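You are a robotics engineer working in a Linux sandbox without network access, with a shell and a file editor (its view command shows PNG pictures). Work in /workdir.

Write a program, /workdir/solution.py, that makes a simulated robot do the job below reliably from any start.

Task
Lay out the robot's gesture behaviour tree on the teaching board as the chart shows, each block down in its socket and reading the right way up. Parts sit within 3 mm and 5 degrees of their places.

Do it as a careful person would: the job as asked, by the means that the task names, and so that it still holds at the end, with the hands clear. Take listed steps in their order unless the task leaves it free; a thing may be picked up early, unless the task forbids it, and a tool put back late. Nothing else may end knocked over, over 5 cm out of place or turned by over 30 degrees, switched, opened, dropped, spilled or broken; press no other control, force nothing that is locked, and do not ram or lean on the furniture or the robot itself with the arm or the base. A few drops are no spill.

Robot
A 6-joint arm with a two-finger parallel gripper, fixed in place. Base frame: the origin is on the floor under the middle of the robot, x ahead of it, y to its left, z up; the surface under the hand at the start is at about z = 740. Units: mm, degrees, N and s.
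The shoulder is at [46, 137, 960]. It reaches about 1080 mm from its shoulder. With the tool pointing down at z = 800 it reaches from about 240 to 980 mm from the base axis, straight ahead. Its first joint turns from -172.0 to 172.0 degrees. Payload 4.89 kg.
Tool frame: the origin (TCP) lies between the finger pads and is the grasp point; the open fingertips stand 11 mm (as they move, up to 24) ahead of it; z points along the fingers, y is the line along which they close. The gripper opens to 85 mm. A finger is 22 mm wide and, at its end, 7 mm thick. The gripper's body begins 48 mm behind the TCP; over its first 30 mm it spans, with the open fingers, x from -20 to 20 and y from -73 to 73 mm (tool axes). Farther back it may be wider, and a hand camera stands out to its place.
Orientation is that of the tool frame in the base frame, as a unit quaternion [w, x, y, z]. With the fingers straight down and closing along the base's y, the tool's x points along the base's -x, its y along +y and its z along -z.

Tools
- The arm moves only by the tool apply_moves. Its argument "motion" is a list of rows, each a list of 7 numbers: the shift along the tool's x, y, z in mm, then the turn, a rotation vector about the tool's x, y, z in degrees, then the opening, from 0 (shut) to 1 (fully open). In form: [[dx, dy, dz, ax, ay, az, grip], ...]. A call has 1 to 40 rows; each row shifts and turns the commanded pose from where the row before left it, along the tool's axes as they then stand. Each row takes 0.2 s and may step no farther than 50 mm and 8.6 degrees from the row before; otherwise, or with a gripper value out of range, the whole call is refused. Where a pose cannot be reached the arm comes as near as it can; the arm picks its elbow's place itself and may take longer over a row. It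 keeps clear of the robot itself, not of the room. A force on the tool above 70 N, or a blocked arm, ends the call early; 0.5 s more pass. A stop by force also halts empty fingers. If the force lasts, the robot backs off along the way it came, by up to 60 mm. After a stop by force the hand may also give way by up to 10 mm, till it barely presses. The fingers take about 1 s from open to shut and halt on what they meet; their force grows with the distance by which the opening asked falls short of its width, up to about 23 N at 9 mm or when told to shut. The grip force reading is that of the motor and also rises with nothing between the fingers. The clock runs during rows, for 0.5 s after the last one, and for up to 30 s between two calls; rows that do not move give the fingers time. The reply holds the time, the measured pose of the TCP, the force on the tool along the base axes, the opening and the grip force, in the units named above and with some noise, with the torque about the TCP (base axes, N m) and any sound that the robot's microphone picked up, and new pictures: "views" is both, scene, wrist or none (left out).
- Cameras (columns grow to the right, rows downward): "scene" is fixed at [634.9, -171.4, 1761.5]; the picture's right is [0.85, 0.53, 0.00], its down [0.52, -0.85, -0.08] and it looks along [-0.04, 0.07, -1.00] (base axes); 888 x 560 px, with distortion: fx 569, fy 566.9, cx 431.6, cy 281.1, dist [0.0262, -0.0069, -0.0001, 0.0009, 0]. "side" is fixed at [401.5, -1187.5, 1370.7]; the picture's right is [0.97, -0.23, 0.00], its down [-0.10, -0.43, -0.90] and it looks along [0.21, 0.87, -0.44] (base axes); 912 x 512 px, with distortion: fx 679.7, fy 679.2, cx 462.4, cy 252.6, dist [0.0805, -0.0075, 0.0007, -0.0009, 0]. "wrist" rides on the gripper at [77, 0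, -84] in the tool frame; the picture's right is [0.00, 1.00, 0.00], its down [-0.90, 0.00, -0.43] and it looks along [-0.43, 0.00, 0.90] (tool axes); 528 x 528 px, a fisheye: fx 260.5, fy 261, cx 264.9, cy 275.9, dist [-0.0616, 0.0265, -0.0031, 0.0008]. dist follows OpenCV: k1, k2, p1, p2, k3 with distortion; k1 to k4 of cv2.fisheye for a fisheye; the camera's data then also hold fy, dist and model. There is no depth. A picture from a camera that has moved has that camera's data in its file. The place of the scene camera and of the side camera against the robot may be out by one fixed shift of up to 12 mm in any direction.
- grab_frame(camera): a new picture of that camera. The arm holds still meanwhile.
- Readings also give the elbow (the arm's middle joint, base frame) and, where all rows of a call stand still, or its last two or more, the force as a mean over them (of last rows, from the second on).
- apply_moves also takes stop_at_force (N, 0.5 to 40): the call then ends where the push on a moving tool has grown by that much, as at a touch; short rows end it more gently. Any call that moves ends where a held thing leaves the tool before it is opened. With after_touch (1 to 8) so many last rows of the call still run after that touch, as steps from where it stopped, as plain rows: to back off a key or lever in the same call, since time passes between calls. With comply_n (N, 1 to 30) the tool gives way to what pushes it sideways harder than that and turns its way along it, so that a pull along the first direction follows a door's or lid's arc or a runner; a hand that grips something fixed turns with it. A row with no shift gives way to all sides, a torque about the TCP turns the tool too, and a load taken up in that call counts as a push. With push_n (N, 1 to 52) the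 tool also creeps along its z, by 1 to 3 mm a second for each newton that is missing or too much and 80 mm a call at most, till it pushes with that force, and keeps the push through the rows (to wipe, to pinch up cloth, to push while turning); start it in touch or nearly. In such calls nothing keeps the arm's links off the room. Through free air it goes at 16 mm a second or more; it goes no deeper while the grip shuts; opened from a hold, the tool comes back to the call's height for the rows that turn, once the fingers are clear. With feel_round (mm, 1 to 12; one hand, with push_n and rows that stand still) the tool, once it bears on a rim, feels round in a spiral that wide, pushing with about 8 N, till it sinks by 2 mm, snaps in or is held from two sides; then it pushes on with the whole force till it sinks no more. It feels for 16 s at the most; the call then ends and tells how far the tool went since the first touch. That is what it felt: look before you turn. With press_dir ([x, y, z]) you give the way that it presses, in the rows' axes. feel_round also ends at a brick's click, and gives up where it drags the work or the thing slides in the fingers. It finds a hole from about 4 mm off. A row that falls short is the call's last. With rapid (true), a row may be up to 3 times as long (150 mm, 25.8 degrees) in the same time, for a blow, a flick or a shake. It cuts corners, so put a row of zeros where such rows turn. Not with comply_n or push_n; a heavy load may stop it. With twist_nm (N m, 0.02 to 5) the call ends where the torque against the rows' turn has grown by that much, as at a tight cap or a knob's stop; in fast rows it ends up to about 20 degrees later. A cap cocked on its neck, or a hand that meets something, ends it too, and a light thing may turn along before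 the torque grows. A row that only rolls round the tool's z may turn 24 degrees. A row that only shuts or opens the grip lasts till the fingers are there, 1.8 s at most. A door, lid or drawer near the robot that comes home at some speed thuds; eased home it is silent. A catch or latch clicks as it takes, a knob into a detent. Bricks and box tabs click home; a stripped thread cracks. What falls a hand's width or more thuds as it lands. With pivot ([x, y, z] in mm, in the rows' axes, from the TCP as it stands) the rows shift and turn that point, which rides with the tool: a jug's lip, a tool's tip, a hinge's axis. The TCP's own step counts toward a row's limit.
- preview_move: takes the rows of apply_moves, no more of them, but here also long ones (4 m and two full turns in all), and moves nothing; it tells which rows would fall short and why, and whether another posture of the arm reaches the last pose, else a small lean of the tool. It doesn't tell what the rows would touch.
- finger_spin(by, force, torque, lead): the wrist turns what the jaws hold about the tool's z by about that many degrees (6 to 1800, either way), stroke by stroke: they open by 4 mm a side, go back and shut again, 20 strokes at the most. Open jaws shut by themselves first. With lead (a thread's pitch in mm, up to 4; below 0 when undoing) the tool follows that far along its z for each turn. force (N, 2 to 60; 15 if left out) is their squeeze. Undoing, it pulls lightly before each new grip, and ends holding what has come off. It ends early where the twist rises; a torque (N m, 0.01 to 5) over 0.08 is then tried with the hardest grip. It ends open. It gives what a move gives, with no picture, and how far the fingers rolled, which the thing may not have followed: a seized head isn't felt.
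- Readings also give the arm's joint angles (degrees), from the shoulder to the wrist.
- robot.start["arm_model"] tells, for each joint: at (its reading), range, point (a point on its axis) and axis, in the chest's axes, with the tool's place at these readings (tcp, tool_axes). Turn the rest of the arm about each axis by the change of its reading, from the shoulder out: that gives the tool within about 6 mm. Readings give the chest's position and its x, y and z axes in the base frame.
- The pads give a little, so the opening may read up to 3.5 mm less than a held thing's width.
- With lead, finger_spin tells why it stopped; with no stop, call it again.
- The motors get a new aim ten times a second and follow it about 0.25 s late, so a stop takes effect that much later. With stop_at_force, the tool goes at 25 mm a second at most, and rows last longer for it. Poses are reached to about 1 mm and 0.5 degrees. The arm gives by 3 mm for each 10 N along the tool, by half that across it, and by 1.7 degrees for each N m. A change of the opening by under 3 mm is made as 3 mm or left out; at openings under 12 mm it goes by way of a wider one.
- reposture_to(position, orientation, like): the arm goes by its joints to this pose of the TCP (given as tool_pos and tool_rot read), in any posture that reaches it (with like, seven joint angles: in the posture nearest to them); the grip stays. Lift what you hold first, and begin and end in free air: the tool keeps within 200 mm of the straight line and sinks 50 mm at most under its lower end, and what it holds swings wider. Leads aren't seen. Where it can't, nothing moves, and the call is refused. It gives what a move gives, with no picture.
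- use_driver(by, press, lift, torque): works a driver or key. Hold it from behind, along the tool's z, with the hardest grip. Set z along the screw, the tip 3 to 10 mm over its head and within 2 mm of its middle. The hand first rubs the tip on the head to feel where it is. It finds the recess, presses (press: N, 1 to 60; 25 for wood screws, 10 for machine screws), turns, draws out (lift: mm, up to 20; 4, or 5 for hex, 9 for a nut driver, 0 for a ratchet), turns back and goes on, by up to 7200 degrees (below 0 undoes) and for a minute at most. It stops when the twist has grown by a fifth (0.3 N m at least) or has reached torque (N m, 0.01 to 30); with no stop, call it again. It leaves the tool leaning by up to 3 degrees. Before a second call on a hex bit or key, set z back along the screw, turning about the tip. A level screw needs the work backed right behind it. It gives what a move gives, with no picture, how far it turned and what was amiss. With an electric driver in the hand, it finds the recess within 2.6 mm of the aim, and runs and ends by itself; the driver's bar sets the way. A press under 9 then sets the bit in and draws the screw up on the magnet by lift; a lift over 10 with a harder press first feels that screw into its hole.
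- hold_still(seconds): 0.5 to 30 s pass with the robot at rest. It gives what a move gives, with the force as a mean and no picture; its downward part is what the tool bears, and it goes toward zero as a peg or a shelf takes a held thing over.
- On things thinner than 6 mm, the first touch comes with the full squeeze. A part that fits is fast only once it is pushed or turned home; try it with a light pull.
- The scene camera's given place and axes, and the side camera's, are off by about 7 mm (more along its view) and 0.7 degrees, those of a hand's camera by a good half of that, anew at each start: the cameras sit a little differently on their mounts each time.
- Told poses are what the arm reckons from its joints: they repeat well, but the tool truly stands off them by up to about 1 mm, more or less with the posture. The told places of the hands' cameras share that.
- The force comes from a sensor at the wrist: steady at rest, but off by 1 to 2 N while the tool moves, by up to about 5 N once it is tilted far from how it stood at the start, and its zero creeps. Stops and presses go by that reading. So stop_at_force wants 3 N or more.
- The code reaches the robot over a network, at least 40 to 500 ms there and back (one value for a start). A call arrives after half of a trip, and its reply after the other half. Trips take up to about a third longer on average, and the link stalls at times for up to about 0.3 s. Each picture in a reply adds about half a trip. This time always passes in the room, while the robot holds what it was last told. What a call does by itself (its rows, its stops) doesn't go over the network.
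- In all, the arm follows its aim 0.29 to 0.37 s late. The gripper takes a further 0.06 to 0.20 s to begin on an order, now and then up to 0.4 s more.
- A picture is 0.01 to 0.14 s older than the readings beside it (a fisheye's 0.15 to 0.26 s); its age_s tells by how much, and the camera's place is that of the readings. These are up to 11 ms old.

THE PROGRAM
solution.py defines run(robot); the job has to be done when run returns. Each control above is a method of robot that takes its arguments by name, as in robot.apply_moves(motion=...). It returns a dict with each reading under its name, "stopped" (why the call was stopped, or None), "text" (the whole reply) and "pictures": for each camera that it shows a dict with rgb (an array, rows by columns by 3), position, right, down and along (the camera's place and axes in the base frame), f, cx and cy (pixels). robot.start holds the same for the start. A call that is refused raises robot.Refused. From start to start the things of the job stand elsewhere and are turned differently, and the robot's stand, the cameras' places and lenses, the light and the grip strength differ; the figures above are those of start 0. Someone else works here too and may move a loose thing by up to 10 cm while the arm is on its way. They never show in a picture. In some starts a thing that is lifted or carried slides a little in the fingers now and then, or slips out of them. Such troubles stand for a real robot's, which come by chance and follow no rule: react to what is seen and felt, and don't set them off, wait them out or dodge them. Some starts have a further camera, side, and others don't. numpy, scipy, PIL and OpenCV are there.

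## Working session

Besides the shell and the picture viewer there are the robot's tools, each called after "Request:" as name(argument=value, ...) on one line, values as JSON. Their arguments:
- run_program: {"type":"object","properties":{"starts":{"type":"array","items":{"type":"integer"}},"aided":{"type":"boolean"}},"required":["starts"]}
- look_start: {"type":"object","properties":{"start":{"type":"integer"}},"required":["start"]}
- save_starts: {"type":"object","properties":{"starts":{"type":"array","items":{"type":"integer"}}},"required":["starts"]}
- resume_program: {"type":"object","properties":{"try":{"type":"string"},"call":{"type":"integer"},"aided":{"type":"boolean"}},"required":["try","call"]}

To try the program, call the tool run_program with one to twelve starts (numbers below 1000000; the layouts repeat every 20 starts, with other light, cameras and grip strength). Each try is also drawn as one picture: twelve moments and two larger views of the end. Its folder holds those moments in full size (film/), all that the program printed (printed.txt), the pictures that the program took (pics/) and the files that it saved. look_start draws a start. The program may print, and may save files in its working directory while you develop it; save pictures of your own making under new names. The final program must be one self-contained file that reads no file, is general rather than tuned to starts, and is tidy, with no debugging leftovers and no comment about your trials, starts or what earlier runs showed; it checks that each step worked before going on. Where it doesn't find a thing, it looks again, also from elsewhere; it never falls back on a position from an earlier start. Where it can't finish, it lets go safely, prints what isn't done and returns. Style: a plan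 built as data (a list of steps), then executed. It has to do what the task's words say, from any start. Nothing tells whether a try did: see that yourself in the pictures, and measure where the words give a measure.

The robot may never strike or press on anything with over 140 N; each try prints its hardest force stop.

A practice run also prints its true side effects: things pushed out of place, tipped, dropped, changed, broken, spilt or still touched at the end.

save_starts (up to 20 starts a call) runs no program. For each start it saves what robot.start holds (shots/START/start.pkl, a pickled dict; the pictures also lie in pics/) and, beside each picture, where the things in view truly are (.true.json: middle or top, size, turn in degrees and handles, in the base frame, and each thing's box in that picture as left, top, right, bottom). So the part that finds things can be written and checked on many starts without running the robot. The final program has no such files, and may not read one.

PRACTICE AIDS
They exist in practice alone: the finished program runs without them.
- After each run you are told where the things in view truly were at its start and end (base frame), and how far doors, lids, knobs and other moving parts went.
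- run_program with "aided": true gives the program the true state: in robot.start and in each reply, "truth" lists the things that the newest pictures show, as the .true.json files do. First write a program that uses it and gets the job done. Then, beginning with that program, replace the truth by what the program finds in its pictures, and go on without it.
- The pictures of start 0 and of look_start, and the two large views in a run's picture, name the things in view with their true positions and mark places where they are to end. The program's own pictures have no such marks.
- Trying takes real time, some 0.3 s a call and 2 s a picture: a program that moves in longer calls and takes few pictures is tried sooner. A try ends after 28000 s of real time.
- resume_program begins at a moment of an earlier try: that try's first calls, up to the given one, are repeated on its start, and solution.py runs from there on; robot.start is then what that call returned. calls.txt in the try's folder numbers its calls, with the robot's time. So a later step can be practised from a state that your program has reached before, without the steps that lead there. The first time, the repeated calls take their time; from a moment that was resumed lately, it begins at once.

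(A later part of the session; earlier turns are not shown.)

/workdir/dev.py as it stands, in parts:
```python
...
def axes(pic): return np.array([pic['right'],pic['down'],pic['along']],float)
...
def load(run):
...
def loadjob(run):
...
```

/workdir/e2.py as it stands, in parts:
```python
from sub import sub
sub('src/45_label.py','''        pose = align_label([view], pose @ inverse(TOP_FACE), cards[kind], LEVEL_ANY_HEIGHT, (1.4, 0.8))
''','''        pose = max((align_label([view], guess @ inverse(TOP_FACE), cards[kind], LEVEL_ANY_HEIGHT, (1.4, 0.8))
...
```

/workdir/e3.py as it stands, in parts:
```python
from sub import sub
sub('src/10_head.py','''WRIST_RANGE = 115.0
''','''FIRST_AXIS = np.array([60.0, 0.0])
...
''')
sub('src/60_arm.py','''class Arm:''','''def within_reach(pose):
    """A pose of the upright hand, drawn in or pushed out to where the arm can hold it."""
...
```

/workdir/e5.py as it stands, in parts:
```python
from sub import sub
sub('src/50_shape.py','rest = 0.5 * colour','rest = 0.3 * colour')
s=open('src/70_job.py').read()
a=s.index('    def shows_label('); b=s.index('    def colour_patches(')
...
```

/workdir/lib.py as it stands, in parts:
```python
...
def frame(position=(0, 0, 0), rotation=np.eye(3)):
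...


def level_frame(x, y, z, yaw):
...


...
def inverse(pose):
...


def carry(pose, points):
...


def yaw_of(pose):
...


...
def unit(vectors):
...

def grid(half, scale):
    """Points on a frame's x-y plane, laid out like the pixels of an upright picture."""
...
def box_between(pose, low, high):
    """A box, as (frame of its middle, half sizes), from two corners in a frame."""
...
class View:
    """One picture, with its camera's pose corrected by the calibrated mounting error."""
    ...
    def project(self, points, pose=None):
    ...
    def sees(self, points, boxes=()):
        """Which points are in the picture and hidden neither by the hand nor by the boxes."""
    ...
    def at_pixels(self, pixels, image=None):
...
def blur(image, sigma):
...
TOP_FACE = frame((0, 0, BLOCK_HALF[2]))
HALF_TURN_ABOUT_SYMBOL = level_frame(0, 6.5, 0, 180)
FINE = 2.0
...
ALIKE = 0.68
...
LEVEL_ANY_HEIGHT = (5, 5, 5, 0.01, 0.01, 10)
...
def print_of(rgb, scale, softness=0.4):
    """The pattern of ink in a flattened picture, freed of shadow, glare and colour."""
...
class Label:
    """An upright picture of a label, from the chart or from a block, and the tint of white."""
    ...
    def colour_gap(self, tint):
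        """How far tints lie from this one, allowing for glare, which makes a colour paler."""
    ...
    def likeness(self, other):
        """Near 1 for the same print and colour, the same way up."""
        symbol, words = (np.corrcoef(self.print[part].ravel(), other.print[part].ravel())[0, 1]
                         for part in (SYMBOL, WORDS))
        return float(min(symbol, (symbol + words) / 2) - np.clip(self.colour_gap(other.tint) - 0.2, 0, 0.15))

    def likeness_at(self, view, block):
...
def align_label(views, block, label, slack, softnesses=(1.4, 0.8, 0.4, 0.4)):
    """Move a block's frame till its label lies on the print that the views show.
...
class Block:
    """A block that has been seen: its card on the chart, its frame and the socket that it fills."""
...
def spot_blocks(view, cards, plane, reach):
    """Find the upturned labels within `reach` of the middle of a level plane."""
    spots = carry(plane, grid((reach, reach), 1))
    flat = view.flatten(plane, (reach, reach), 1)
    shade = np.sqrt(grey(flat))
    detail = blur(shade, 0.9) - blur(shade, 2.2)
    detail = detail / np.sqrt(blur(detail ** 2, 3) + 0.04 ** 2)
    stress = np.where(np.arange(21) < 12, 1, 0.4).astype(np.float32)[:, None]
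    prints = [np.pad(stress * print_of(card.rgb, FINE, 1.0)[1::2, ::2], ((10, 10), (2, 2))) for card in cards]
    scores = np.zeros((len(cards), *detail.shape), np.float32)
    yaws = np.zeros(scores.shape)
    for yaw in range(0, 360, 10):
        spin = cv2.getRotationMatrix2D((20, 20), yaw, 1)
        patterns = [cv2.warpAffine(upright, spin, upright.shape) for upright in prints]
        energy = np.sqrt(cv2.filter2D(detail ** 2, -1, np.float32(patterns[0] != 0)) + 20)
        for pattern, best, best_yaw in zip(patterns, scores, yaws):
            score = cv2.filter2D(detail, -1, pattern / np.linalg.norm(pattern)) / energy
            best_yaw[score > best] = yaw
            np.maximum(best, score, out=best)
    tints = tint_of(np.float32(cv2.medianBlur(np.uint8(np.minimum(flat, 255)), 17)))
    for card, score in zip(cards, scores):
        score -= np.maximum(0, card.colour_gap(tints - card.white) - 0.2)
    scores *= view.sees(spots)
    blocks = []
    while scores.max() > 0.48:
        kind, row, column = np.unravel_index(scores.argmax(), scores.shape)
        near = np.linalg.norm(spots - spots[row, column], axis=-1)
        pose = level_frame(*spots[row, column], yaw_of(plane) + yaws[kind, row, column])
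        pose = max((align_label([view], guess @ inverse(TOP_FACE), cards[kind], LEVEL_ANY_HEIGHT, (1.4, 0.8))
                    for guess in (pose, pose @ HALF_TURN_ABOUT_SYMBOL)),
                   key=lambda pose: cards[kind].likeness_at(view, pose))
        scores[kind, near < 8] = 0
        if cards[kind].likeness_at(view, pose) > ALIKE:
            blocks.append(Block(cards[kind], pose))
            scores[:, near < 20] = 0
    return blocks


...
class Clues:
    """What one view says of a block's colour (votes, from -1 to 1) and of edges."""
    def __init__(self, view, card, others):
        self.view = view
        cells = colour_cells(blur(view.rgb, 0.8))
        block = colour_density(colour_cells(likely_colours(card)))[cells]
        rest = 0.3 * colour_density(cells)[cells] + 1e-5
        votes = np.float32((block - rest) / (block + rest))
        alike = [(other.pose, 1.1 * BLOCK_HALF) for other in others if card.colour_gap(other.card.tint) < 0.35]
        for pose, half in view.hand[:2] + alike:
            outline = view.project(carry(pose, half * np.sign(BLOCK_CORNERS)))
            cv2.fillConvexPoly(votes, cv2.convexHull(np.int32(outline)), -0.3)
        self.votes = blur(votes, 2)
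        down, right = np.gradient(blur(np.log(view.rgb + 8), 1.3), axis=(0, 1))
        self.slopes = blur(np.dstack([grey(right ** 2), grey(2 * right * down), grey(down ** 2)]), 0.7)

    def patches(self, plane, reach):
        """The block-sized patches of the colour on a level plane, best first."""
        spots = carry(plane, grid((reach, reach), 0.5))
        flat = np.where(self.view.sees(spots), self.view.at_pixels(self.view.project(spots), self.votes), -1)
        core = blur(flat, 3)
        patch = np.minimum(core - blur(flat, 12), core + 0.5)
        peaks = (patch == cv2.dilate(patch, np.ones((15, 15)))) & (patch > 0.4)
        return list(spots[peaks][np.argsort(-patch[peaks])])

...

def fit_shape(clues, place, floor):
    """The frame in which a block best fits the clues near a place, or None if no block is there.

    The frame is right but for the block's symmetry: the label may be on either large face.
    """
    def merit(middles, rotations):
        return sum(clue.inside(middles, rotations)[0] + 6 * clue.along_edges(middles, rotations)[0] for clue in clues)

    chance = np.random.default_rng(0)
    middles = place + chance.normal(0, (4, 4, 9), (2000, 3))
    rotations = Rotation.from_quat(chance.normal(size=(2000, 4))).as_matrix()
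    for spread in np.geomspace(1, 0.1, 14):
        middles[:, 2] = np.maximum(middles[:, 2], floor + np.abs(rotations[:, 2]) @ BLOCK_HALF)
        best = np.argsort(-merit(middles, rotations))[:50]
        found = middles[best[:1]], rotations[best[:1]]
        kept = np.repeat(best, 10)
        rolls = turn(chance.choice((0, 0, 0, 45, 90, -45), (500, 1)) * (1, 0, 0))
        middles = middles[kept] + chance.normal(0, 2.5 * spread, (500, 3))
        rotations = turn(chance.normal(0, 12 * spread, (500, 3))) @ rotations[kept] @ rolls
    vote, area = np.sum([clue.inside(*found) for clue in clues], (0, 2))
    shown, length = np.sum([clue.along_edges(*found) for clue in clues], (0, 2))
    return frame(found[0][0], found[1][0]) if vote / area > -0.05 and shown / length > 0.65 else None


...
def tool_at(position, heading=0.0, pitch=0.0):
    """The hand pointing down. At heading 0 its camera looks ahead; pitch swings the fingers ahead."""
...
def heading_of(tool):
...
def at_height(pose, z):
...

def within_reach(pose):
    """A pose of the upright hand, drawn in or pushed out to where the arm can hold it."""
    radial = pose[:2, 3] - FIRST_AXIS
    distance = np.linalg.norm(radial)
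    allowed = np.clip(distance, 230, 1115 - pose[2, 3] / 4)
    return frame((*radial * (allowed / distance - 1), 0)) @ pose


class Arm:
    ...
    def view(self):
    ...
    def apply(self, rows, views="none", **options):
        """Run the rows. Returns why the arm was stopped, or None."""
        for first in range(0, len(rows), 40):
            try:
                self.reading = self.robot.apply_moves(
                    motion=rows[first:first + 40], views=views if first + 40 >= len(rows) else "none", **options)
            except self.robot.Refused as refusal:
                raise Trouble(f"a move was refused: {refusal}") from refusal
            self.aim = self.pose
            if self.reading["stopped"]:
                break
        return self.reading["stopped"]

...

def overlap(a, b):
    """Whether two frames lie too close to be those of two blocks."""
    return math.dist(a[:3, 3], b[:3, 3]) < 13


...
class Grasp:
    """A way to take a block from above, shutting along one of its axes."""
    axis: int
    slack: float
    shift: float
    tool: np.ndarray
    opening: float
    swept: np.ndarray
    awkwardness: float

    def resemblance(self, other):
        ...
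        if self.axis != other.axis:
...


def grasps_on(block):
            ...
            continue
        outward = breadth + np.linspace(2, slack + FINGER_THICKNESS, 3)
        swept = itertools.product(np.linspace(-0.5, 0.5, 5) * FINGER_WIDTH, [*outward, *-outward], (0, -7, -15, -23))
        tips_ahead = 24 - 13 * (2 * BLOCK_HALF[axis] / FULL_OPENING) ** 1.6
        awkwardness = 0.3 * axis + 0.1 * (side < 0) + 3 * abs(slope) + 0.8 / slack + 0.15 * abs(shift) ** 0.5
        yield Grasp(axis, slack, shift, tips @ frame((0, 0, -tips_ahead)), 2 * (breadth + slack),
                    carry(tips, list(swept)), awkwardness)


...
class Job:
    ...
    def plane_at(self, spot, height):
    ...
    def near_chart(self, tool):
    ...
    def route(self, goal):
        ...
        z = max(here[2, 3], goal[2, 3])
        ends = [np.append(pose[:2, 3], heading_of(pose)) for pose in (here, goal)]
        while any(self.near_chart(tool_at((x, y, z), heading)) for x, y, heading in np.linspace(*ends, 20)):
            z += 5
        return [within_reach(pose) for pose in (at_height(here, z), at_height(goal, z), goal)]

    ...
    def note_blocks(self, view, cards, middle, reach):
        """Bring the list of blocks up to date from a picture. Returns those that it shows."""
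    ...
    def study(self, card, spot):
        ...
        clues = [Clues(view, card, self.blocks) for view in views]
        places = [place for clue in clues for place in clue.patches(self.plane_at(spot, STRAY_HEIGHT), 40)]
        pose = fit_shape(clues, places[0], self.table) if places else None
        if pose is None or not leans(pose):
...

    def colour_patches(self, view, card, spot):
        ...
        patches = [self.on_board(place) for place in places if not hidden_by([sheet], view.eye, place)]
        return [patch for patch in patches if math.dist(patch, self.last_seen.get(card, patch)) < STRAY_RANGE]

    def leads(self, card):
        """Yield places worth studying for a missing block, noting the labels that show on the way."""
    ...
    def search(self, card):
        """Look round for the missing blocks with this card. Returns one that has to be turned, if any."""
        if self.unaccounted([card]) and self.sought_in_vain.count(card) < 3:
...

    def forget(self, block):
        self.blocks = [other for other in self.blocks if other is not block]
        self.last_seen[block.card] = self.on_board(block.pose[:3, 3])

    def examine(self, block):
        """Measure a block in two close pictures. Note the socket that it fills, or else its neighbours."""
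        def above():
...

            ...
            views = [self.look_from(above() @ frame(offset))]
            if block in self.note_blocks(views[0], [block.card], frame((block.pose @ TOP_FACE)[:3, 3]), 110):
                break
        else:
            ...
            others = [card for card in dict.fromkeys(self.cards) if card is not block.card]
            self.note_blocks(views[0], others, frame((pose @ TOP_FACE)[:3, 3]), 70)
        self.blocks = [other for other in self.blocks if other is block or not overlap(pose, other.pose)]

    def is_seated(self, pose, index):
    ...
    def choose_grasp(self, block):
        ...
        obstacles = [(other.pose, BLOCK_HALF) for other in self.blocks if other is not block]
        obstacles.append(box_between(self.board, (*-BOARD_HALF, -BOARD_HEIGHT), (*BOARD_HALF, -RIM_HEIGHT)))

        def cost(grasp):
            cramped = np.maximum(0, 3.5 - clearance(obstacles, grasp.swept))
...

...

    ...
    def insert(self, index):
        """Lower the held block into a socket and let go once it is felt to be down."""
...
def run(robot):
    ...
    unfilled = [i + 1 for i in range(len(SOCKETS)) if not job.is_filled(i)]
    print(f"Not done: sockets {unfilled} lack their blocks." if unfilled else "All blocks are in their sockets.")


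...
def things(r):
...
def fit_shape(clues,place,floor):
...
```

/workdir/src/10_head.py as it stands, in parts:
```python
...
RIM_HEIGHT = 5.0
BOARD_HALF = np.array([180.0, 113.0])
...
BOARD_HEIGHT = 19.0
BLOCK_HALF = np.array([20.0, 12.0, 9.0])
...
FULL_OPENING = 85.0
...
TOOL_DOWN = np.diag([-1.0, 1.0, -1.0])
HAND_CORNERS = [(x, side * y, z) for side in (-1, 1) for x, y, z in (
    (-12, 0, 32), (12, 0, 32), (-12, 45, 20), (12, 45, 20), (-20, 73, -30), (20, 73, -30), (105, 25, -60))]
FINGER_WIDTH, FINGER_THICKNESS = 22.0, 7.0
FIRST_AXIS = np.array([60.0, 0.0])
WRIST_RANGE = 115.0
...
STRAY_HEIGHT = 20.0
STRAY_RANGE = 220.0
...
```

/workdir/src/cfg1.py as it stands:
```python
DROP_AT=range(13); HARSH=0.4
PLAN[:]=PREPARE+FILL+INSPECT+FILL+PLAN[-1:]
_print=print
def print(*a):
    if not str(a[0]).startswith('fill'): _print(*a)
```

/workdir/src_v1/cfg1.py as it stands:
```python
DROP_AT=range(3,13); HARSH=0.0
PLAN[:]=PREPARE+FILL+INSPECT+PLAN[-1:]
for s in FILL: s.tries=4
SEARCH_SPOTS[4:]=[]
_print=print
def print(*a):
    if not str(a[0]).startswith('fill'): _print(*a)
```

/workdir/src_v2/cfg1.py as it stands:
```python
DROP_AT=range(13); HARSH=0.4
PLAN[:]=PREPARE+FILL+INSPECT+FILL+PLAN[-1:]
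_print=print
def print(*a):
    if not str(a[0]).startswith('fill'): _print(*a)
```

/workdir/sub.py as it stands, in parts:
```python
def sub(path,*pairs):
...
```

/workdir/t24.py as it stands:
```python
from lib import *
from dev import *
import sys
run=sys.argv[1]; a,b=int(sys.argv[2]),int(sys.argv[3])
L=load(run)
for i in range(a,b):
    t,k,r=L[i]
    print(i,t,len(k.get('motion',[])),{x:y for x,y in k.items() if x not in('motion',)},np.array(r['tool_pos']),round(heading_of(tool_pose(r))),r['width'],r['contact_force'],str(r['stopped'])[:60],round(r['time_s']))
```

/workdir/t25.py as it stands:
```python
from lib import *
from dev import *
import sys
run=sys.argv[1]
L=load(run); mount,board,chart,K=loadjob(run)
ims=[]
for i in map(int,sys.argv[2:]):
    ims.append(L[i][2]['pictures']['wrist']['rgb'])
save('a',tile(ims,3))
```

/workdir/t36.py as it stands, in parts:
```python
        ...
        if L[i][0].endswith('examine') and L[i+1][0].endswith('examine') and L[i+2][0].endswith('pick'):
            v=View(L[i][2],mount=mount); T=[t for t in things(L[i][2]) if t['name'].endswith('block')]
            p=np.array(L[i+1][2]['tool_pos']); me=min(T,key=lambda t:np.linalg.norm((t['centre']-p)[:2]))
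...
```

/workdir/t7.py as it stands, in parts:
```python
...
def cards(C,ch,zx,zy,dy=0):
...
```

```bash
cd /workdir && cp lib.py lib_before_tidy.py && python - <<'E'
from sub import sub
sub('src/10_head.py',
'''HAND_CORNERS = [(x, side * y, z) for side in (-1, 1) for x, y, z in (
    (-12, 0, 32), (12, 0, 32), (-12, 45, 20), (12, 45, 20), (-20, 73, -30), (20, 73, -30), (105, 25, -60))]
''','''HAND_CORNERS = [(x, side * y, z) for side in (-1, 1) for x, y, z in (
    (-12, 0, 32), (12, 0, 32), (-12, 45, 20), (12, 45, 20),
    (-20, 73, -30), (20, 73, -30), (105, 25, -60))]
''')
sub('src/45_label.py',
'''        return float(min(symbol, (symbol + words) / 2) - np.clip(self.colour_gap(other.tint) - 0.2, 0, 0.15))
''','''        off_colour = np.clip(self.colour_gap(other.tint) - 0.2, 0, 0.15)
        return float(min(symbol, (symbol + words) / 2) - off_colour)
''',
'''    prints = [np.pad(stress * print_of(card.rgb, FINE, 1.0)[1::2, ::2], ((10, 10), (2, 2))) for card in cards]
''','''    prints = [np.pad(stress * print_of(card.rgb, FINE, 1.0)[1::2, ::2], ((10, 10), (2, 2)))
              for card in cards]
''',
'''        near = np.linalg.norm(spots - spots[row, column], axis=-1)
        pose = level_frame(*spots[row, column], yaw_of(plane) + yaws[kind, row, column])
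        pose = max((align_label([view], guess @ inverse(TOP_FACE), cards[kind], LEVEL_ANY_HEIGHT, (1.4, 0.8))
                    for guess in (pose, pose @ HALF_TURN_ABOUT_SYMBOL)),
                   key=lambda pose: cards[kind].likeness_at(view, pose))
        scores[kind, near < 8] = 0
        if cards[kind].likeness_at(view, pose) > ALIKE:
            blocks.append(Block(cards[kind], pose))
''','''        card, near = cards[kind], np.linalg.norm(spots - spots[row, column], axis=-1)
        face = level_frame(*spots[row, column], yaw_of(plane) + yaws[kind, row, column])
        poses = [align_label([view], guess @ inverse(TOP_FACE), card, LEVEL_ANY_HEIGHT, (1.4, 0.8))
                 for guess in (face, face @ HALF_TURN_ABOUT_SYMBOL)]
        pose = max(poses, key=lambda pose: card.likeness_at(view, pose))
        scores[kind, near < 8] = 0
        if card.likeness_at(view, pose) > ALIKE:
            blocks.append(Block(card, pose))
''')
s=open('src/50_shape.py').read()
a=s.index('    def patches'); b=s.index('def fit_shape')
s=s[:a]+'''    def votes_at(self, points):
        return self.view.at_pixels(self.view.project(points), self.votes)

    def patches(self, plane, reach):
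        """The block-sized patches of the colour on a level plane, best first."""
        spots = carry(plane, grid((reach, reach), 0.5))
        flat = np.where(self.view.sees(spots), self.votes_at(spots), -1)
        core = blur(flat, 3)
        patch = np.minimum(core - blur(flat, 12), core + 0.5)
        peaks = (patch == cv2.dilate(patch, np.ones((15, 15)))) & (patch > 0.4)
        return list(spots[peaks][np.argsort(-patch[peaks])])

    def inside(self, middles, rotations):
        """For many poses of a block: the votes within its outline, and the outline's area."""
        steps = list(itertools.product(np.linspace(-0.75, 0.75, 4), repeat=2))
        faces = list(itertools.product(range(3), (-1, 1), steps))
        points = BLOCK_HALF * [np.insert(step, axis, side) for axis, side, step in faces]
        normals = np.array([side * np.eye(3)[axis] for axis, side, _ in faces])
        facets = normals * BLOCK_HALF.prod() / BLOCK_HALF / 4 @ rotations.transpose(0, 2, 1)
        points = middles[:, None] + points @ rotations.transpose(0, 2, 1)
        areas = np.maximum(0, (facets * unit(self.view.eye - points)).sum(-1))
        return (areas * self.votes_at(points)).sum(1), areas.sum(1)

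    def along_edges(self, middles, rotations):
        """For many poses of a block: the length of its edges that show, and of those that should."""
        corners = list(itertools.product((-1.0, 1.0), repeat=2))
        edges = list(itertools.product(range(3), corners, np.linspace(-0.7, 0.7, 4)))
        points = BLOCK_HALF * [np.insert(corner, axis, step) for axis, corner, step in edges]
        along = np.eye(3)[[axis for axis, _, _ in edges]]
        eye = (self.view.eye - middles)[:, None] @ rotations
        facing = ((eye - points) * np.sign(points) * (1 - along) > 0).any(-1)
        start, end = (self.view.project(middles[:, None] + p @ rotations.transpose(0, 2, 1))
                      for p in (points, points + along))
        x, y = np.moveaxis(unit(end - start), -1, 0)
        across = self.view.at_pixels(start, self.slopes) * np.stack([y * y, -x * y, x * x], -1)
        sharpness = np.tanh(np.sqrt(np.maximum(across.sum(-1), 0)) / 0.06)
        lengths = along @ BLOCK_HALF / 2 * facing * np.minimum(1, np.linalg.norm(end - start, axis=-1))
        return (lengths * sharpness).sum(1), lengths.sum(1)


'''+s[b:]
open('src/50_shape.py','w').write(s)
sub('src/50_shape.py',
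'''        alike = [(other.pose, 1.1 * BLOCK_HALF) for other in others if card.colour_gap(other.card.tint) < 0.35]
''','''        alike = [(other.pose, 1.1 * BLOCK_HALF) for other in others
                 if card.colour_gap(other.card.tint) < 0.35]
''',
'''    def merit(middles, rotations):
        return sum(clue.inside(middles, rotations)[0] + 6 * clue.along_edges(middles, rotations)[0] for clue in clues)
''','''    def merit(*poses):
        return sum(clue.inside(*poses)[0] + 6 * clue.along_edges(*poses)[0] for clue in clues)
''')
sub('src/60_arm.py',
'''        for first in range(0, len(rows), 40):
            try:
                self.reading = self.robot.apply_moves(
                    motion=rows[first:first + 40], views=views if first + 40 >= len(rows) else "none", **options)
''','''        while rows:
            motion, rows = rows[:40], rows[40:]
            try:
                self.reading = self.robot.apply_moves(motion=motion, views="none" if rows else views,
                                                      **options)
''')
sub('src/70_job.py',
'''        outward = breadth + np.linspace(2, slack + FINGER_THICKNESS, 3)
        swept = itertools.product(np.linspace(-0.5, 0.5, 5) * FINGER_WIDTH, [*outward, *-outward], (0, -7, -15, -23))
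        tips_ahead = 24 - 13 * (2 * BLOCK_HALF[axis] / FULL_OPENING) ** 1.6
        awkwardness = 0.3 * axis + 0.1 * (side < 0) + 3 * abs(slope) + 0.8 / slack + 0.15 * abs(shift) ** 0.5
        yield Grasp(axis, slack, shift, tips @ frame((0, 0, -tips_ahead)), 2 * (breadth + slack),
                    carry(tips, list(swept)), awkwardness)
''','''        across = np.linspace(-0.5, 0.5, 5) * FINGER_WIDTH
        outward = breadth + np.linspace(2, slack + FINGER_THICKNESS, 3)
        swept = carry(tips, list(itertools.product(across, [*outward, *-outward], (0, -7, -15, -23))))
        tool = tips @ frame((0, 0, -tips_ahead(2 * BLOCK_HALF[axis])))
        awkwardness = (0.3 * axis + 0.1 * (side < 0) + 3 * abs(slope)
                       + 0.8 / slack + 0.15 * math.sqrt(abs(shift)))
        yield Grasp(axis, slack, shift, tool, 2 * (breadth + slack), swept, awkwardness)
''',
'''    """A way to take a block from above, shutting along one of its axes."""
''','''    """A way to take a block from above, shutting along one of its axes.

    `swept` holds points of the space that the fingers need on the way down and while they shut.
    """
''',
'''        ends = [np.append(pose[:2, 3], heading_of(pose)) for pose in (here, goal)]
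        while any(self.near_chart(tool_at((x, y, z), heading)) for x, y, heading in np.linspace(*ends, 20)):
''','''        way = np.linspace(*[np.append(pose[:2, 3], heading_of(pose)) for pose in (here, goal)], 20)
        while any(self.near_chart(tool_at((x, y, z), heading)) for x, y, heading in way):
''',
'''        places = [place for clue in clues for place in clue.patches(self.plane_at(spot, STRAY_HEIGHT), 40)]
''','''        plane = self.plane_at(spot, STRAY_HEIGHT)
        places = [place for clue in clues for place in clue.patches(plane, 40)]
''',
'''        return [patch for patch in patches if math.dist(patch, self.last_seen.get(card, patch)) < STRAY_RANGE]
''','''        return [patch for patch in patches
                if card not in self.last_seen or math.dist(patch, self.last_seen[card]) < STRAY_RANGE]
''',
'''"""Look round for the missing blocks with this card. Returns one that has to be turned, if any."""''',
'''"""Look round for missing blocks with this card. Returns one that has to be turned, if any."""''',
'''"""Measure a block in two close pictures. Note the socket that it fills, or else its neighbours."""''',
'''"""Measure a block in two close pictures; note the socket that it fills, or its neighbours."""''',
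'''            if block in self.note_blocks(views[0], [block.card], frame((block.pose @ TOP_FACE)[:3, 3]), 110):
''','''            if block in self.note_blocks(views[0], [block.card], label_plane(block.pose), 110):
''',
'''others, frame((pose @ TOP_FACE)[:3, 3]), 70)''','''others, label_plane(pose), 70)''',
'''def overlap(a, b):''','''def label_plane(block):
    """The level plane through the middle of a block's label."""
    return frame((block @ TOP_FACE)[:3, 3])


def overlap(a, b):''',
'''        self.blocks = [other for other in self.blocks if other is block or not overlap(pose, other.pose)]
''','''        self.blocks = [other for other in self.blocks
                       if other is block or not overlap(pose, other.pose)]
''',
'''        obstacles.append(box_between(self.board, (*-BOARD_HALF, -BOARD_HEIGHT), (*BOARD_HALF, -RIM_HEIGHT)))
''','''        obstacles.append(box_between(self.board, (*-BOARD_HALF, -BOARD_HEIGHT),
                                     (*BOARD_HALF, -RIM_HEIGHT)))
''')
sub('src/60_arm.py',
'''def within_reach(pose):''','''def tips_ahead(opening):
    """How far the fingertips stand ahead of the tool's origin; they advance as they shut."""
    return 24 - 13 * (opening / FULL_OPENING) ** 1.6


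def within_reach(pose):''')
sub('src/80_plan.py',
'''    print(f"Not done: sockets {unfilled} lack their blocks." if unfilled else "All blocks are in their sockets.")
''','''    if unfilled:
        print(f"Not done: sockets {unfilled} lack their blocks.")
    else:
        print("All blocks are in their sockets.")
''')
E
./mk.sh; awk 'length>104{print FILENAME":"FNR": "length": "$0}' src/[1-8][05]_*.py
cat > t37.py <<'E'
import lib as A, lib_before_tidy as B
from dev import *
L=load('runs/012_start28'); mount,board,chart,K=loadjob('runs/012_start28')
idx=[i for i in range(len(L)) if L[i][0].endswith('study')][4:8]
out=[]
for M in (A,B):
    card=M.Label(K[1].rgb,K[1].white)
    cl=[M.Clues(M.View(L[i][2],mount=mount),card,[]) for i in idx]
    pl=M.at_height(board@M.frame((-134,98,0)),760)
    p=[q for c in cl for q in c.patches(pl,40)]
    print(p[0],M.fit_shape(cl,p[0],740))
    print([b.pose[:3,3] for b in M.spot_blocks(cl[0].view,[M.Label(k.rgb,k.white) for k in K],pl,170)])
E
python t37.py
```

```text
[705.76 -82.62 760.  ] [[  0.62   0.03   0.78 701.58]
 [  0.78   0.01  -0.62 -77.78]
 [ -0.03   1.    -0.01 764.99]
 [  0.     0.     0.     1.  ]]
[array([565.46,  45.43, 755.01]), array([674.5 ,  50.92, 753.46]), array([ 700.14, -170.79,  764.77])]
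[705.76 -82.62 760.  ] [[  0.62   0.03   0.78 701.58]
 [  0.78   0.01  -0.62 -77.78]
 [ -0.03   1.    -0.01 764.99]
 [  0.     0.     0.     1.  ]]
[array([565.46,  45.43, 755.01]), array([674.5 ,  50.92, 753.46]), array([ 700.14, -170.79,  764.77])]
```

```bash
cd /workdir && ./mk.sh "src/inject.py src/cfg1.py"
```

```text
(no output)
```

Request:
run_program(starts=[32,33,34,35], aided=true)

```text
start 32: the program ran to its end; ended at 1738 s after 669 calls; force stops 0; side effects: none; picture: runs/013_start32/film.png
truly, at the start (base frame, mm): teaching board middle [624.0, -62.0, 749.0], turned -87.0 degrees; sequence block middle [563.0, 200.0, 753.0], turned -89.0 degrees; run condition block middle [618.0, 200.0, 753.0], turned -88.0 degrees; lights block middle [673.0, 200.0, 753.0], turned -87.0 degrees; selector block middle [563.0, -392.0, 753.0], turned -87.0 degrees; sequence block middle [673.0, 272.0, 753.0], turned -95.0 degrees; sequence block middle [728.0, 200.0, 753.0], turned -90.0 degrees; nose-up condition block middle [618.0, -392.0, 753.0], turned -89.0 degrees; clockwise block middle [673.0, -392.0, 753.0], turned -94.0 degrees; anticlockwise block middle [618.0, -320.0, 753.0], turned -89.0 degrees; side condition block middle [563.0, -320.0, 753.0], turned -92.0 degrees; repeat block middle [618.0, 272.0, 753.0], turned -94.0 degrees; clockwise block middle [728.0, 272.0, 753.0], turned -86.0 degrees; forward block middle [673.0, -320.0, 753.0], turned -93.0 degrees; white jack plug middle [532.0, 361.0, 746.0], turned -90.0 degrees; node tray middle [645.0, 236.0, 746.0], turned -90.0 degrees
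truly, at the end (base frame, mm): teaching board middle [624.0, -62.0, 749.0], turned -87.0 degrees; sequence block middle [619.0, 17.0, 763.0], turned -87.0 degrees; run condition block middle [661.0, 80.0, 763.0], turned -86.0 degrees; lights block middle [665.0, 10.0, 763.0], turned -86.0 degrees; selector block middle [670.0, -80.0, 763.0], turned -87.0 degrees; sequence block middle [630.0, -152.0, 763.0], turned -87.0 degrees; sequence block middle [711.0, -17.0, 763.0], turned -87.0 degrees; nose-up condition block middle [572.0, 80.0, 763.0], turned -87.0 degrees; clockwise block middle [538.0, -147.0, 763.0], turned -87.0 degrees; anticlockwise block middle [578.0, -50.0, 763.0], turned -87.0 degrees; side condition block middle [582.0, -120.0, 763.0], turned -87.0 degrees; repeat block middle [586.0, -184.0, 763.0], turned -87.0 degrees; clockwise block middle [575.0, 15.0, 763.0], turned -87.0 degrees; forward block middle [543.0, -212.0, 763.0], turned -87.0 degrees; block tray middle [645.0, -357.0, 746.0], turned -90.0 degrees; stop block middle [728.0, -322.0, 753.0], turned -94.0 degrees
setting the block down: stopped in row 18: the held thing left the tool; the commanded pose is now the measured one
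All blocks are in their sockets.
TRUTH ok cpu 227

start 33: the program ran to its end; ended at 2007 s after 717 calls; force stops 0; side effects: none; picture: runs/013_start33/film.png
truly, at the start (base frame, mm): teaching board middle [622.0, -101.0, 749.0], turned -91.0 degrees; sequence block middle [552.0, 152.0, 753.0], turned -91.0 degrees; run condition block middle [607.0, 150.0, 753.0], turned -90.0 degrees; lights block middle [662.0, 148.0, 753.0], turned -89.0 degrees; selector block middle [563.0, -442.0, 753.0], turned -87.0 degrees; sequence block middle [664.0, 220.0, 753.0], turned -97.0 degrees; sequence block middle [717.0, 147.0, 753.0], turned -92.0 degrees; nose-up condition block middle [618.0, -442.0, 753.0], turned -89.0 degrees; clockwise block middle [673.0, -442.0, 753.0], turned -94.0 degrees; anticlockwise block middle [618.0, -370.0, 753.0], turned -89.0 degrees; side condition block middle [563.0, -370.0, 753.0], turned -92.0 degrees; repeat block middle [609.0, 222.0, 753.0], turned -95.0 degrees; clockwise block middle [719.0, 219.0, 753.0], turned -87.0 degrees; forward block middle [673.0, -370.0, 753.0], turned -93.0 degrees; white jack plug middle [532.0, 311.0, 746.0], turned -90.0 degrees; yellow jack plug middle [532.0, 341.0, 746.0], turned -90.0 degrees
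truly, at the end (base frame, mm): teaching board middle [621.0, -101.0, 749.0], turned -91.0 degrees; sequence block middle [622.0, -22.0, 763.0], turned -92.0 degrees; run condition block middle [669.0, 37.0, 763.0], turned -91.0 degrees; lights block middle [668.0, -33.0, 763.0], turned -91.0 degrees; selector block middle [666.0, -122.0, 763.0], turned -91.0 degrees; sequence block middle [619.0, -192.0, 763.0], turned -91.0 degrees; sequence block middle [712.0, -63.0, 763.0], turned -91.0 degrees; nose-up condition block middle [579.0, 45.0, 763.0], turned -91.0 degrees; clockwise block middle [529.0, -180.0, 763.0], turned -91.0 degrees; anticlockwise block middle [576.0, -85.0, 763.0], turned -91.0 degrees; side condition block middle [575.0, -155.0, 763.0], turned -91.0 degrees; repeat block middle [573.0, -221.0, 763.0], turned -91.0 degrees; clockwise block middle [578.0, -20.0, 763.0], turned -91.0 degrees; forward block middle [527.0, -244.0, 763.0], turned -91.0 degrees; node tray middle [635.0, 185.0, 746.0], turned -92.0 degrees; block tray middle [645.0, -406.0, 746.0], turned -90.0 degrees
All blocks are in their sockets.
TRUTH ok cpu 241

start 34: the program ran to its end; ended at 1787 s after 673 calls; force stops 0; side effects: none; picture: runs/013_start34/film.png
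truly, at the start (base frame, mm): teaching board middle [595.0, -167.0, 749.0], turned -87.0 degrees; sequence block middle [551.0, 102.0, 753.0], turned -91.0 degrees; run condition block middle [606.0, 100.0, 753.0], turned -90.0 degrees; lights block middle [661.0, 99.0, 753.0], turned -88.0 degrees; selector block middle [563.0, -492.0, 753.0], turned -87.0 degrees; sequence block middle [663.0, 171.0, 753.0], turned -97.0 degrees; sequence block middle [716.0, 98.0, 753.0], turned -91.0 degrees; nose-up condition block middle [618.0, -492.0, 753.0], turned -89.0 degrees; clockwise block middle [673.0, -492.0, 753.0], turned -94.0 degrees; anticlockwise block middle [618.0, -420.0, 753.0], turned -89.0 degrees; side condition block middle [563.0, -420.0, 753.0], turned -92.0 degrees; repeat block middle [608.0, 172.0, 753.0], turned -95.0 degrees; clockwise block middle [718.0, 170.0, 753.0], turned -87.0 degrees; forward block middle [673.0, -420.0, 753.0], turned -93.0 degrees; node tray middle [634.0, 136.0, 746.0], turned -91.0 degrees; white jack plug middle [532.0, 261.0, 746.0], turned -90.0 degrees
truly, at the end (base frame, mm): teaching board middle [595.0, -169.0, 749.0], turned -87.0 degrees; sequence block middle [592.0, -89.0, 763.0], turned -87.0 degrees; run condition block middle [634.0, -27.0, 763.0], turned -87.0 degrees; lights block middle [637.0, -96.0, 763.0], turned -87.0 degrees; selector block middle [641.0, -186.0, 763.0], turned -87.0 degrees; sequence block middle [600.0, -259.0, 763.0], turned -87.0 degrees; sequence block middle [683.0, -124.0, 763.0], turned -87.0 degrees; nose-up condition block middle [544.0, -25.0, 763.0], turned -87.0 degrees; clockwise block middle [546.0, -91.0, 763.0], turned -87.0 degrees; anticlockwise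 block middle [549.0, -155.0, 763.0], turned -87.0 degrees; side condition block middle [553.0, -225.0, 763.0], turned -87.0 degrees; repeat block middle [556.0, -290.0, 763.0], turned -87.0 degrees; clockwise block middle [509.0, -252.0, 763.0], turned -87.0 degrees; forward block middle [512.0, -318.0, 763.0], turned -87.0 degrees; block tray middle [645.0, -457.0, 746.0], turned -90.0 degrees; node tray middle [627.0, 136.0, 746.0], turned -92.0 degrees
All blocks are in their sockets.
TRUTH ok cpu 242

start 35: the program ran to its end; ended at 1944 s after 677 calls; force stops 0; side effects: none; picture: runs/013_start35/film.png
truly, at the start (base frame, mm): teaching board middle [656.0, -103.0, 749.0], turned -86.0 degrees; sequence block middle [563.0, 150.0, 753.0], turned -89.0 degrees; run condition block middle [618.0, 150.0, 753.0], turned -88.0 degrees; lights block middle [673.0, 150.0, 753.0], turned -87.0 degrees; selector block middle [554.0, -440.0, 753.0], turned -89.0 degrees; sequence block middle [673.0, 222.0, 753.0], turned -95.0 degrees; sequence block middle [728.0, 150.0, 753.0], turned -90.0 degrees; nose-up condition block middle [609.0, -442.0, 753.0], turned -91.0 degrees; clockwise block middle [664.0, -444.0, 753.0], turned -96.0 degrees; anticlockwise block middle [611.0, -370.0, 753.0], turned -91.0 degrees; side condition block middle [557.0, -368.0, 753.0], turned -94.0 degrees; repeat block middle [618.0, 222.0, 753.0], turned -94.0 degrees; clockwise block middle [728.0, 222.0, 753.0], turned -85.0 degrees; forward block middle [666.0, -372.0, 753.0], turned -95.0 degrees; block tray middle [637.0, -407.0, 746.0], turned -92.0 degrees; stop block middle [721.0, -374.0, 753.0], turned -96.0 degrees
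truly, at the end (base frame, mm): teaching board middle [656.0, -103.0, 749.0], turned -86.0 degrees; sequence block middle [651.0, -23.0, 763.0], turned -86.0 degrees; run condition block middle [691.0, 40.0, 763.0], turned -86.0 degrees; lights block middle [696.0, -30.0, 763.0], turned -86.0 degrees; selector block middle [703.0, -119.0, 763.0], turned -86.0 degrees; sequence block middle [663.0, -192.0, 763.0], turned -86.0 degrees; sequence block middle [743.0, -56.0, 763.0], turned -85.0 degrees; nose-up condition block middle [601.0, 39.0, 763.0], turned -86.0 degrees; clockwise block middle [572.0, -189.0, 763.0], turned -86.0 degrees; anticlockwise block middle [610.0, -91.0, 763.0], turned -86.0 degrees; side condition block middle [615.0, -161.0, 763.0], turned -86.0 degrees; repeat block middle [620.0, -225.0, 763.0], turned -86.0 degrees; clockwise block middle [605.0, -26.0, 763.0], turned -86.0 degrees; forward block middle [576.0, -254.0, 763.0], turned -86.0 degrees; tree chart middle [900.0, -110.0, 873.0], turned -90.0 degrees; stop block middle [722.0, -382.0, 753.0], turned -97.0 degrees
All blocks are in their sockets.
TRUTH ok cpu 211
```

```bash
cd /workdir; for s in 32 33 34 35; do echo == $s; grep -E "^[0-9]+ (fill[0-9]+|inspect|free_hand) \| TROUBLE" runs/013_start$s/txt.txt | sed -e 's/.*TROUBLE//' -e 's/[0-9]\+/N/g' | sort | uniq -c; done; grep -h "finger met" runs/013_start*/txt.txt | grep pick; grep -n "held thing left" runs/013_start32/txt.txt | head -5
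```

```text
== 32
     13  dropped on purpose
      1  stopped in row N: the held thing left the tool; the commanded pose is now the measured one
      4  the block has to be set down and gripped anew
      1  the block is no longer where it was
== 33
     13  dropped on purpose
      1  stopped in row N: the held thing left the tool; the commanded pose is now the measured one
      7  the block has to be set down and gripped anew
      1  the block is no longer where it was
== 34
     13  dropped on purpose
      1  the block has to be set down and gripped anew
      2  the block is no longer where it was
      1  the fingers shut to N mm, not N
      1  the two pictures of the block do not agree
== 35
      2  a finger met something on the way down
     13  dropped on purpose
     10  the block has to be set down and gripped anew
      1  the block is no longer where it was
20 fill0/pick | TROUBLE a finger met something on the way down
579 fill11/turn_over/pick | TROUBLE a finger met something on the way down
13:66 free_hand/park/set_down | TROUBLE stopped in row 18: the held thing left the tool; the commanded pose is now the measured one
14:66 free_hand/park | TROUBLE stopped in row 18: the held thing left the tool; the commanded pose is now the measured one
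123:505 fill7/insert7/aim7 | TROUBLE stopped in row 4: the held thing left the tool; the commanded pose is now the measured one
124:505 fill7/insert7 | TROUBLE stopped in row 4: the held thing left the tool; the commanded pose is now the measured one
125:505 fill7 | TROUBLE stopped in row 4: the held thing left the tool; the commanded pose is now the measured one
```

View /workdir/runs/013_start33/film.png

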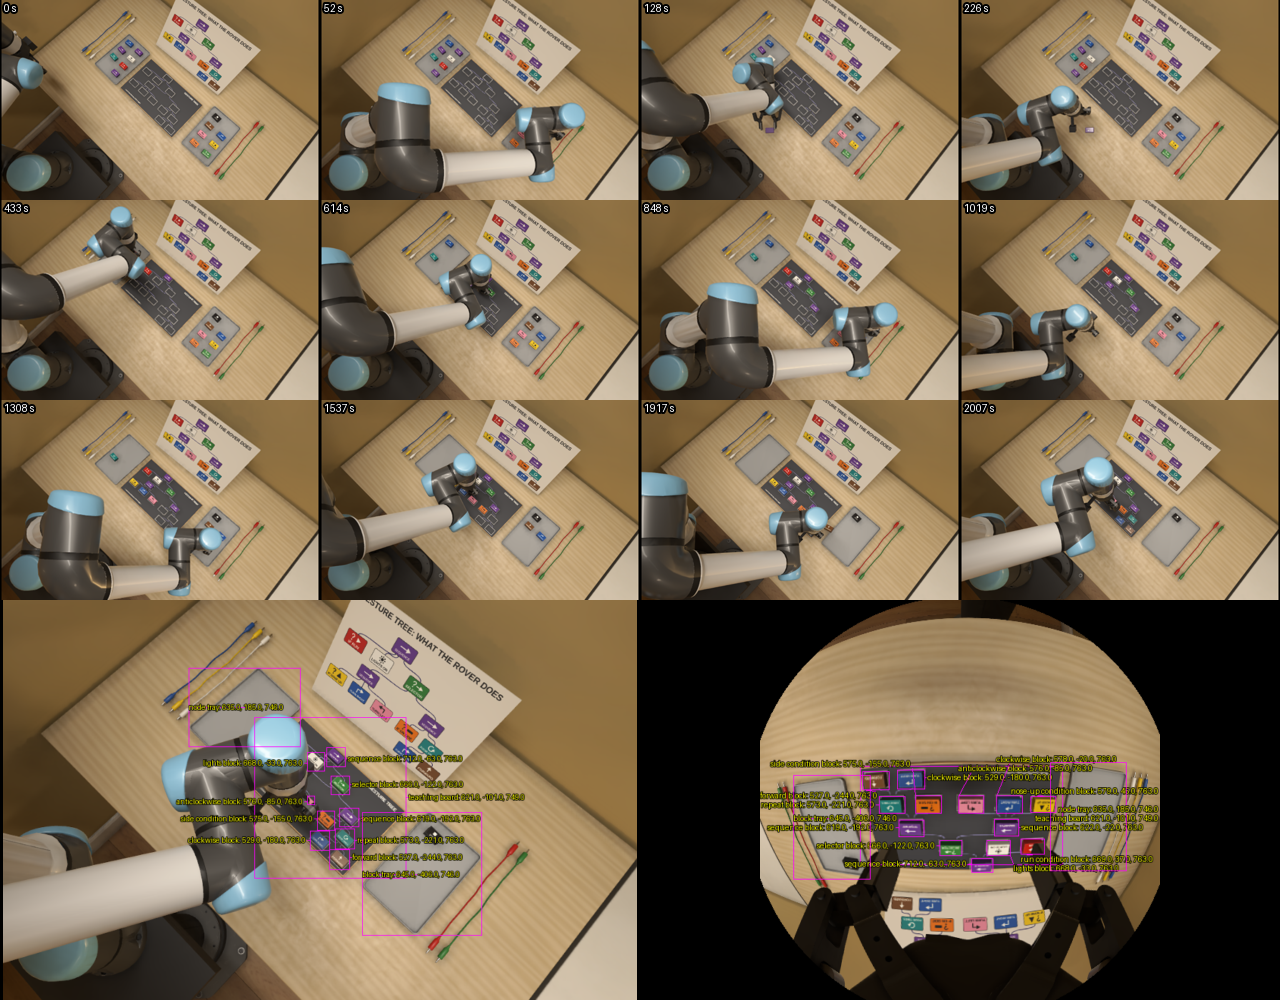

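```bash
cd /workdir && python t24.py runs/013_start35 13 30 | cut -c1-190; python t25.py runs/013_start35 14 16 17 21 22 25; python - <<'E'
from dev import *
import lib
L=load('runs/013_start35')
for i in (14,16,17,21,22):
    print(i,[(t['name'][:6],t['centre'][:2],t['yaw']) for t in lib.things(L[i][2]) if t['name'].endswith('block') and t['centre'][1]>0])
E
```

```text
13 read_chart 7 {'views': 'none'} [ 685.7 -100.2  930. ] 4 85.2 [-0.1, 0.0, -0.2] None 43
14  14 {'views': 'wrist'} [693.4 201.3 870.6] 4 85.2 [0.2, -0.1, 0.1] None 46
15  20 {'views': 'wrist'} [ 735.9 -397.2  868. ] 4 85.2 [0.0, 0.2, 0.1] None 54
16 fill0/examine 20 {'views': 'wrist'} [792.1 195.5 825.1] 0 85.2 [0.2, 0.0, 0.4] None 61
17 fill0/examine 5 {'views': 'wrist'} [727.2 150.3 825. ] 0 85.2 [0.2, 0.4, 0.3] None 64
18 fill0/pick 3 {'views': 'none'} [727.2 150.2 825. ] 0 56.4 [0.2, 0.3, 0.1] None 66
19 fill0/pick 13 {'views': 'none', 'stop_at_force': 5.0} [727.9 150.2 782.6] 0 56.4 [0.0, 0.2, 1.1] stopped in row 11: the force on the tool changed by as much  70
20 free_hand/release 4 {'views': 'none'} [727.4 149.5 825.5] 0 56.4 [0.1, 0.2, -0.5] None 71
21 fill0/examine 15 {'views': 'wrist'} [681.7 217.3 825. ] 90 56.4 [0.3, -0.1, 0.0] None 75
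22 fill0/examine 6 {'views': 'wrist'} [726.  149.3 825.6] 90 56.4 [-0.5, 0.3, 0.2] None 78
23 fill0/pick 3 {'views': 'none'} [727.1 149.3 825.3] 90 40.3 [-0.2, 0.0, -0.3] None 81
24 fill0/pick 13 {'views': 'none', 'stop_at_force': 5.0} [727.9 149.7 773.6] 90 40.3 [0.0, 0.2, 0.0] None 84
25 fill0/pick 2 {'views': 'wrist'} [728.  149.7 773.7] 90 23.9 [0.1, 0.3, 0.4] None 86
26 fill0/pick 5 {'views': 'none'} [726.9 149.4 813.7] 90 23.9 [-0.4, 0.0, -0.8] None 88
27 free_hand 2 {'views': 'none'} [727.  149.8 814.6] 90 23.9 [0.1, 0.2, -0.4] None 90
28 free_hand/park/set_down 14 {'views': 'none'} [ 440.6 -117.7  813.9] 94 23.9 [0.9, 0.5, -0.3] None 94
29 free_hand/park/set_down 19 {'views': 'none', 'stop_at_force': 5.0} [ 441.2 -118.   769.2] 94 23.9 [0.4, 0.2, 1.1] stopped in row 17: the force on the tool changed by as much  98
14 [('sequen', [563.0, 150.0], -89.0), ('run co', [618.0, 150.0], -88.0), ('lights', [673.0, 150.0], -87.0), ('sequen', [673.0, 222.0], -95.0), ('sequen', [728.0, 150.0], -90.0), ('repeat', [618.0, 222.0], -94.0), ('clockw', [728.0, 222.0], -85.0)]
16 [('sequen', [563.0, 150.0], -89.0), ('run co', [618.0, 150.0], -88.0), ('lights', [673.0, 150.0], -87.0), ('sequen', [673.0, 222.0], -95.0), ('sequen', [728.0, 150.0], -90.0), ('repeat', [618.0, 222.0], -94.0), ('clockw', [728.0, 222.0], -85.0)]
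17 [('sequen', [563.0, 150.0], -89.0), ('run co', [618.0, 150.0], -88.0), ('lights', [673.0, 150.0], -87.0), ('sequen', [673.0, 222.0], -95.0), ('sequen', [728.0, 150.0], -90.0), ('repeat', [618.0, 222.0], -94.0), ('clockw', [708.0, 200.0], -83.0)]
21 [('sequen', [563.0, 150.0], -89.0), ('run co', [618.0, 150.0], -88.0), ('lights', [673.0, 150.0], -87.0), ('sequen', [673.0, 222.0], -95.0), ('sequen', [728.0, 150.0], -90.0), ('repeat', [618.0, 222.0], -94.0), ('clockw', [708.0, 200.0], -83.0)]
22 [('sequen', [563.0, 150.0], -89.0), ('run co', [618.0, 150.0], -88.0), ('lights', [673.0, 150.0], -87.0), ('sequen', [673.0, 222.0], -95.0), ('sequen', [728.0, 150.0], -90.0), ('repeat', [618.0, 222.0], -94.0), ('clockw', [708.0, 200.0], -83.0)]
```

View /workdir/v/a.png

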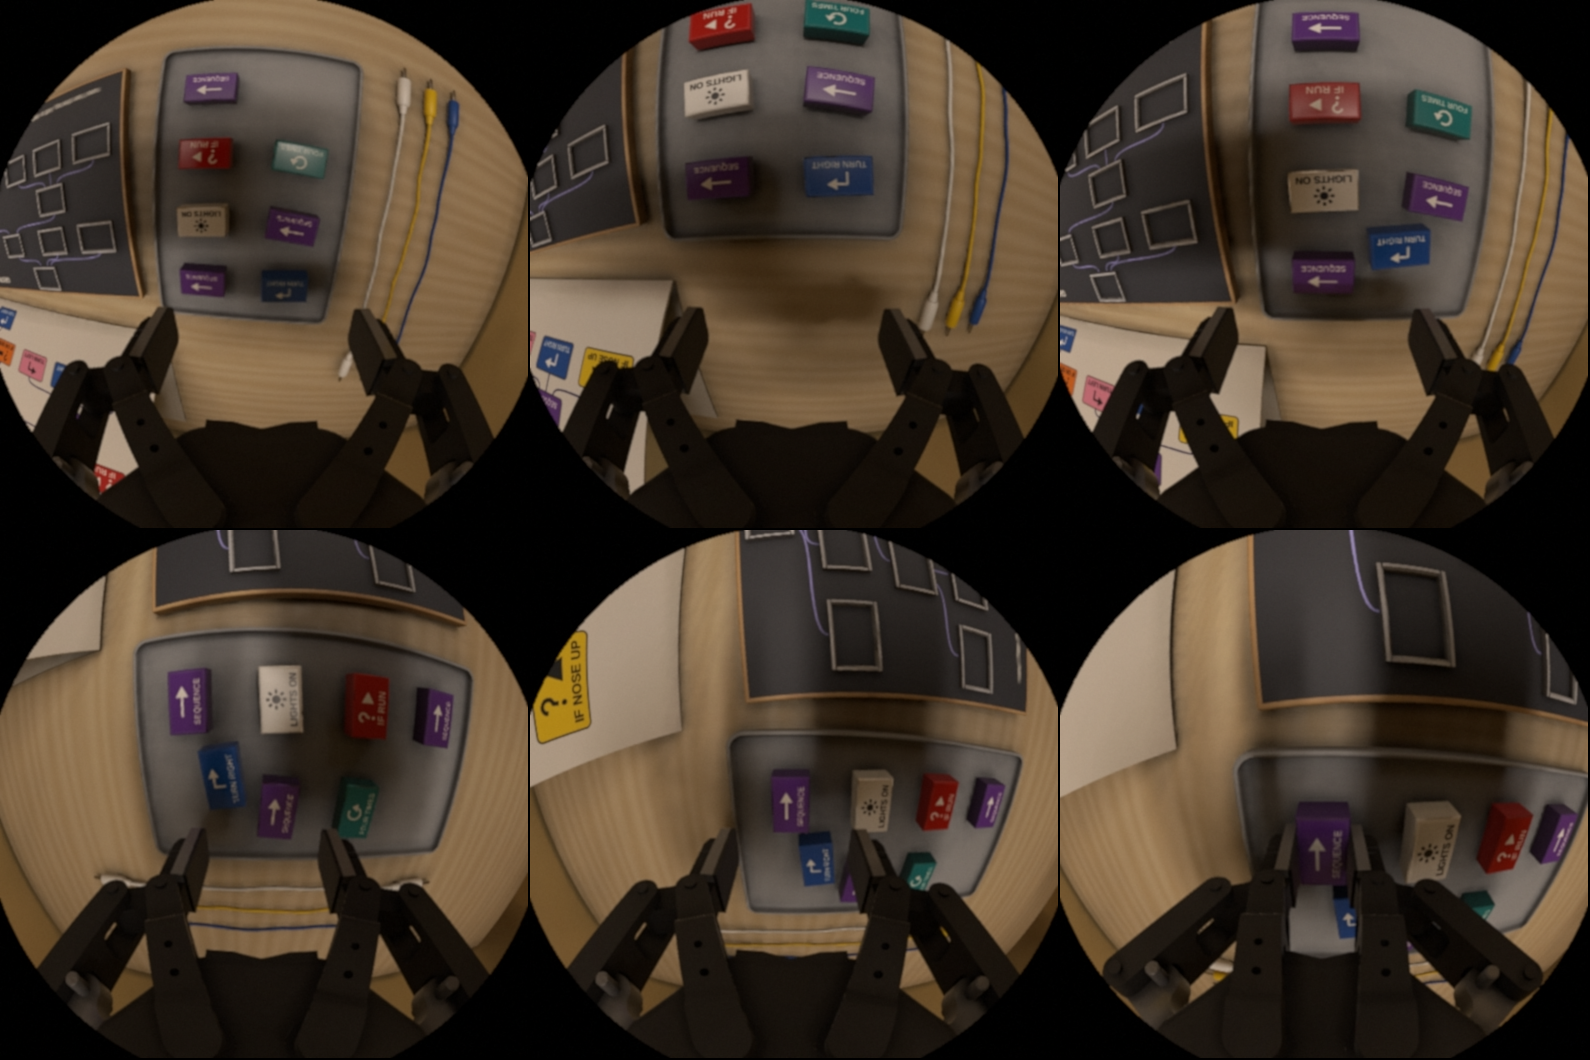

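```bash
cd /workdir && sed -e 's/v=View(L\[i\]\[2\],mount=mount); T=\[t for t in things(L\[i\]\[2\])/v=View(L[i+1][2],mount=mount); T=[t for t in things(L[i+1][2])/' t36.py > t38.py && python t38.py runs/008_start1[5689] runs/008_start2[0-3] runs/012_start29 runs/013_start35
```

```text
runs/008_start15 13 10 missed 2 [1.15 0.08 0.63] [2.94 0.2  1.87] 0.44712506807767427
runs/008_start16 13 12 missed 1 [1.06 0.35 0.96] [2.84 1.31 1.92] 0.46882042518028844
runs/008_start18 15 12 missed 1 [1.04 0.2  1.04] [2.76 0.86 2.47] 0.4702668984731038
runs/008_start19 15 11 missed 1 [1.41 0.48 1.05] [3.1  1.6  1.87] 0.45926297505696617
runs/008_start20 13 9 missed 1 [0.59 0.4  0.64] [1.52 0.63 1.71] 0.483949037698599
runs/008_start21 13 10 missed 2 [0.73 0.27 1.12] [2.19 0.54 2.26] 0.4892428838289701
runs/008_start22 13 11 missed 1 [1.82 0.45 1.77] [3.26 0.72 3.29] 0.4840015998253456
runs/008_start23 14 11 missed 2 [1.54 0.31 0.77] [2.23 0.72 1.73] 0.4936498573848179
runs/012_start29 32 15 missed 4 [1.32 0.83 0.74] [3.41 2.49 2.46] 0.5090510621666908
runs/013_start35 37 14 missed 6 [1.19 0.45 2.35] [3.6  2.45 3.83] 0.5198247046084017
```

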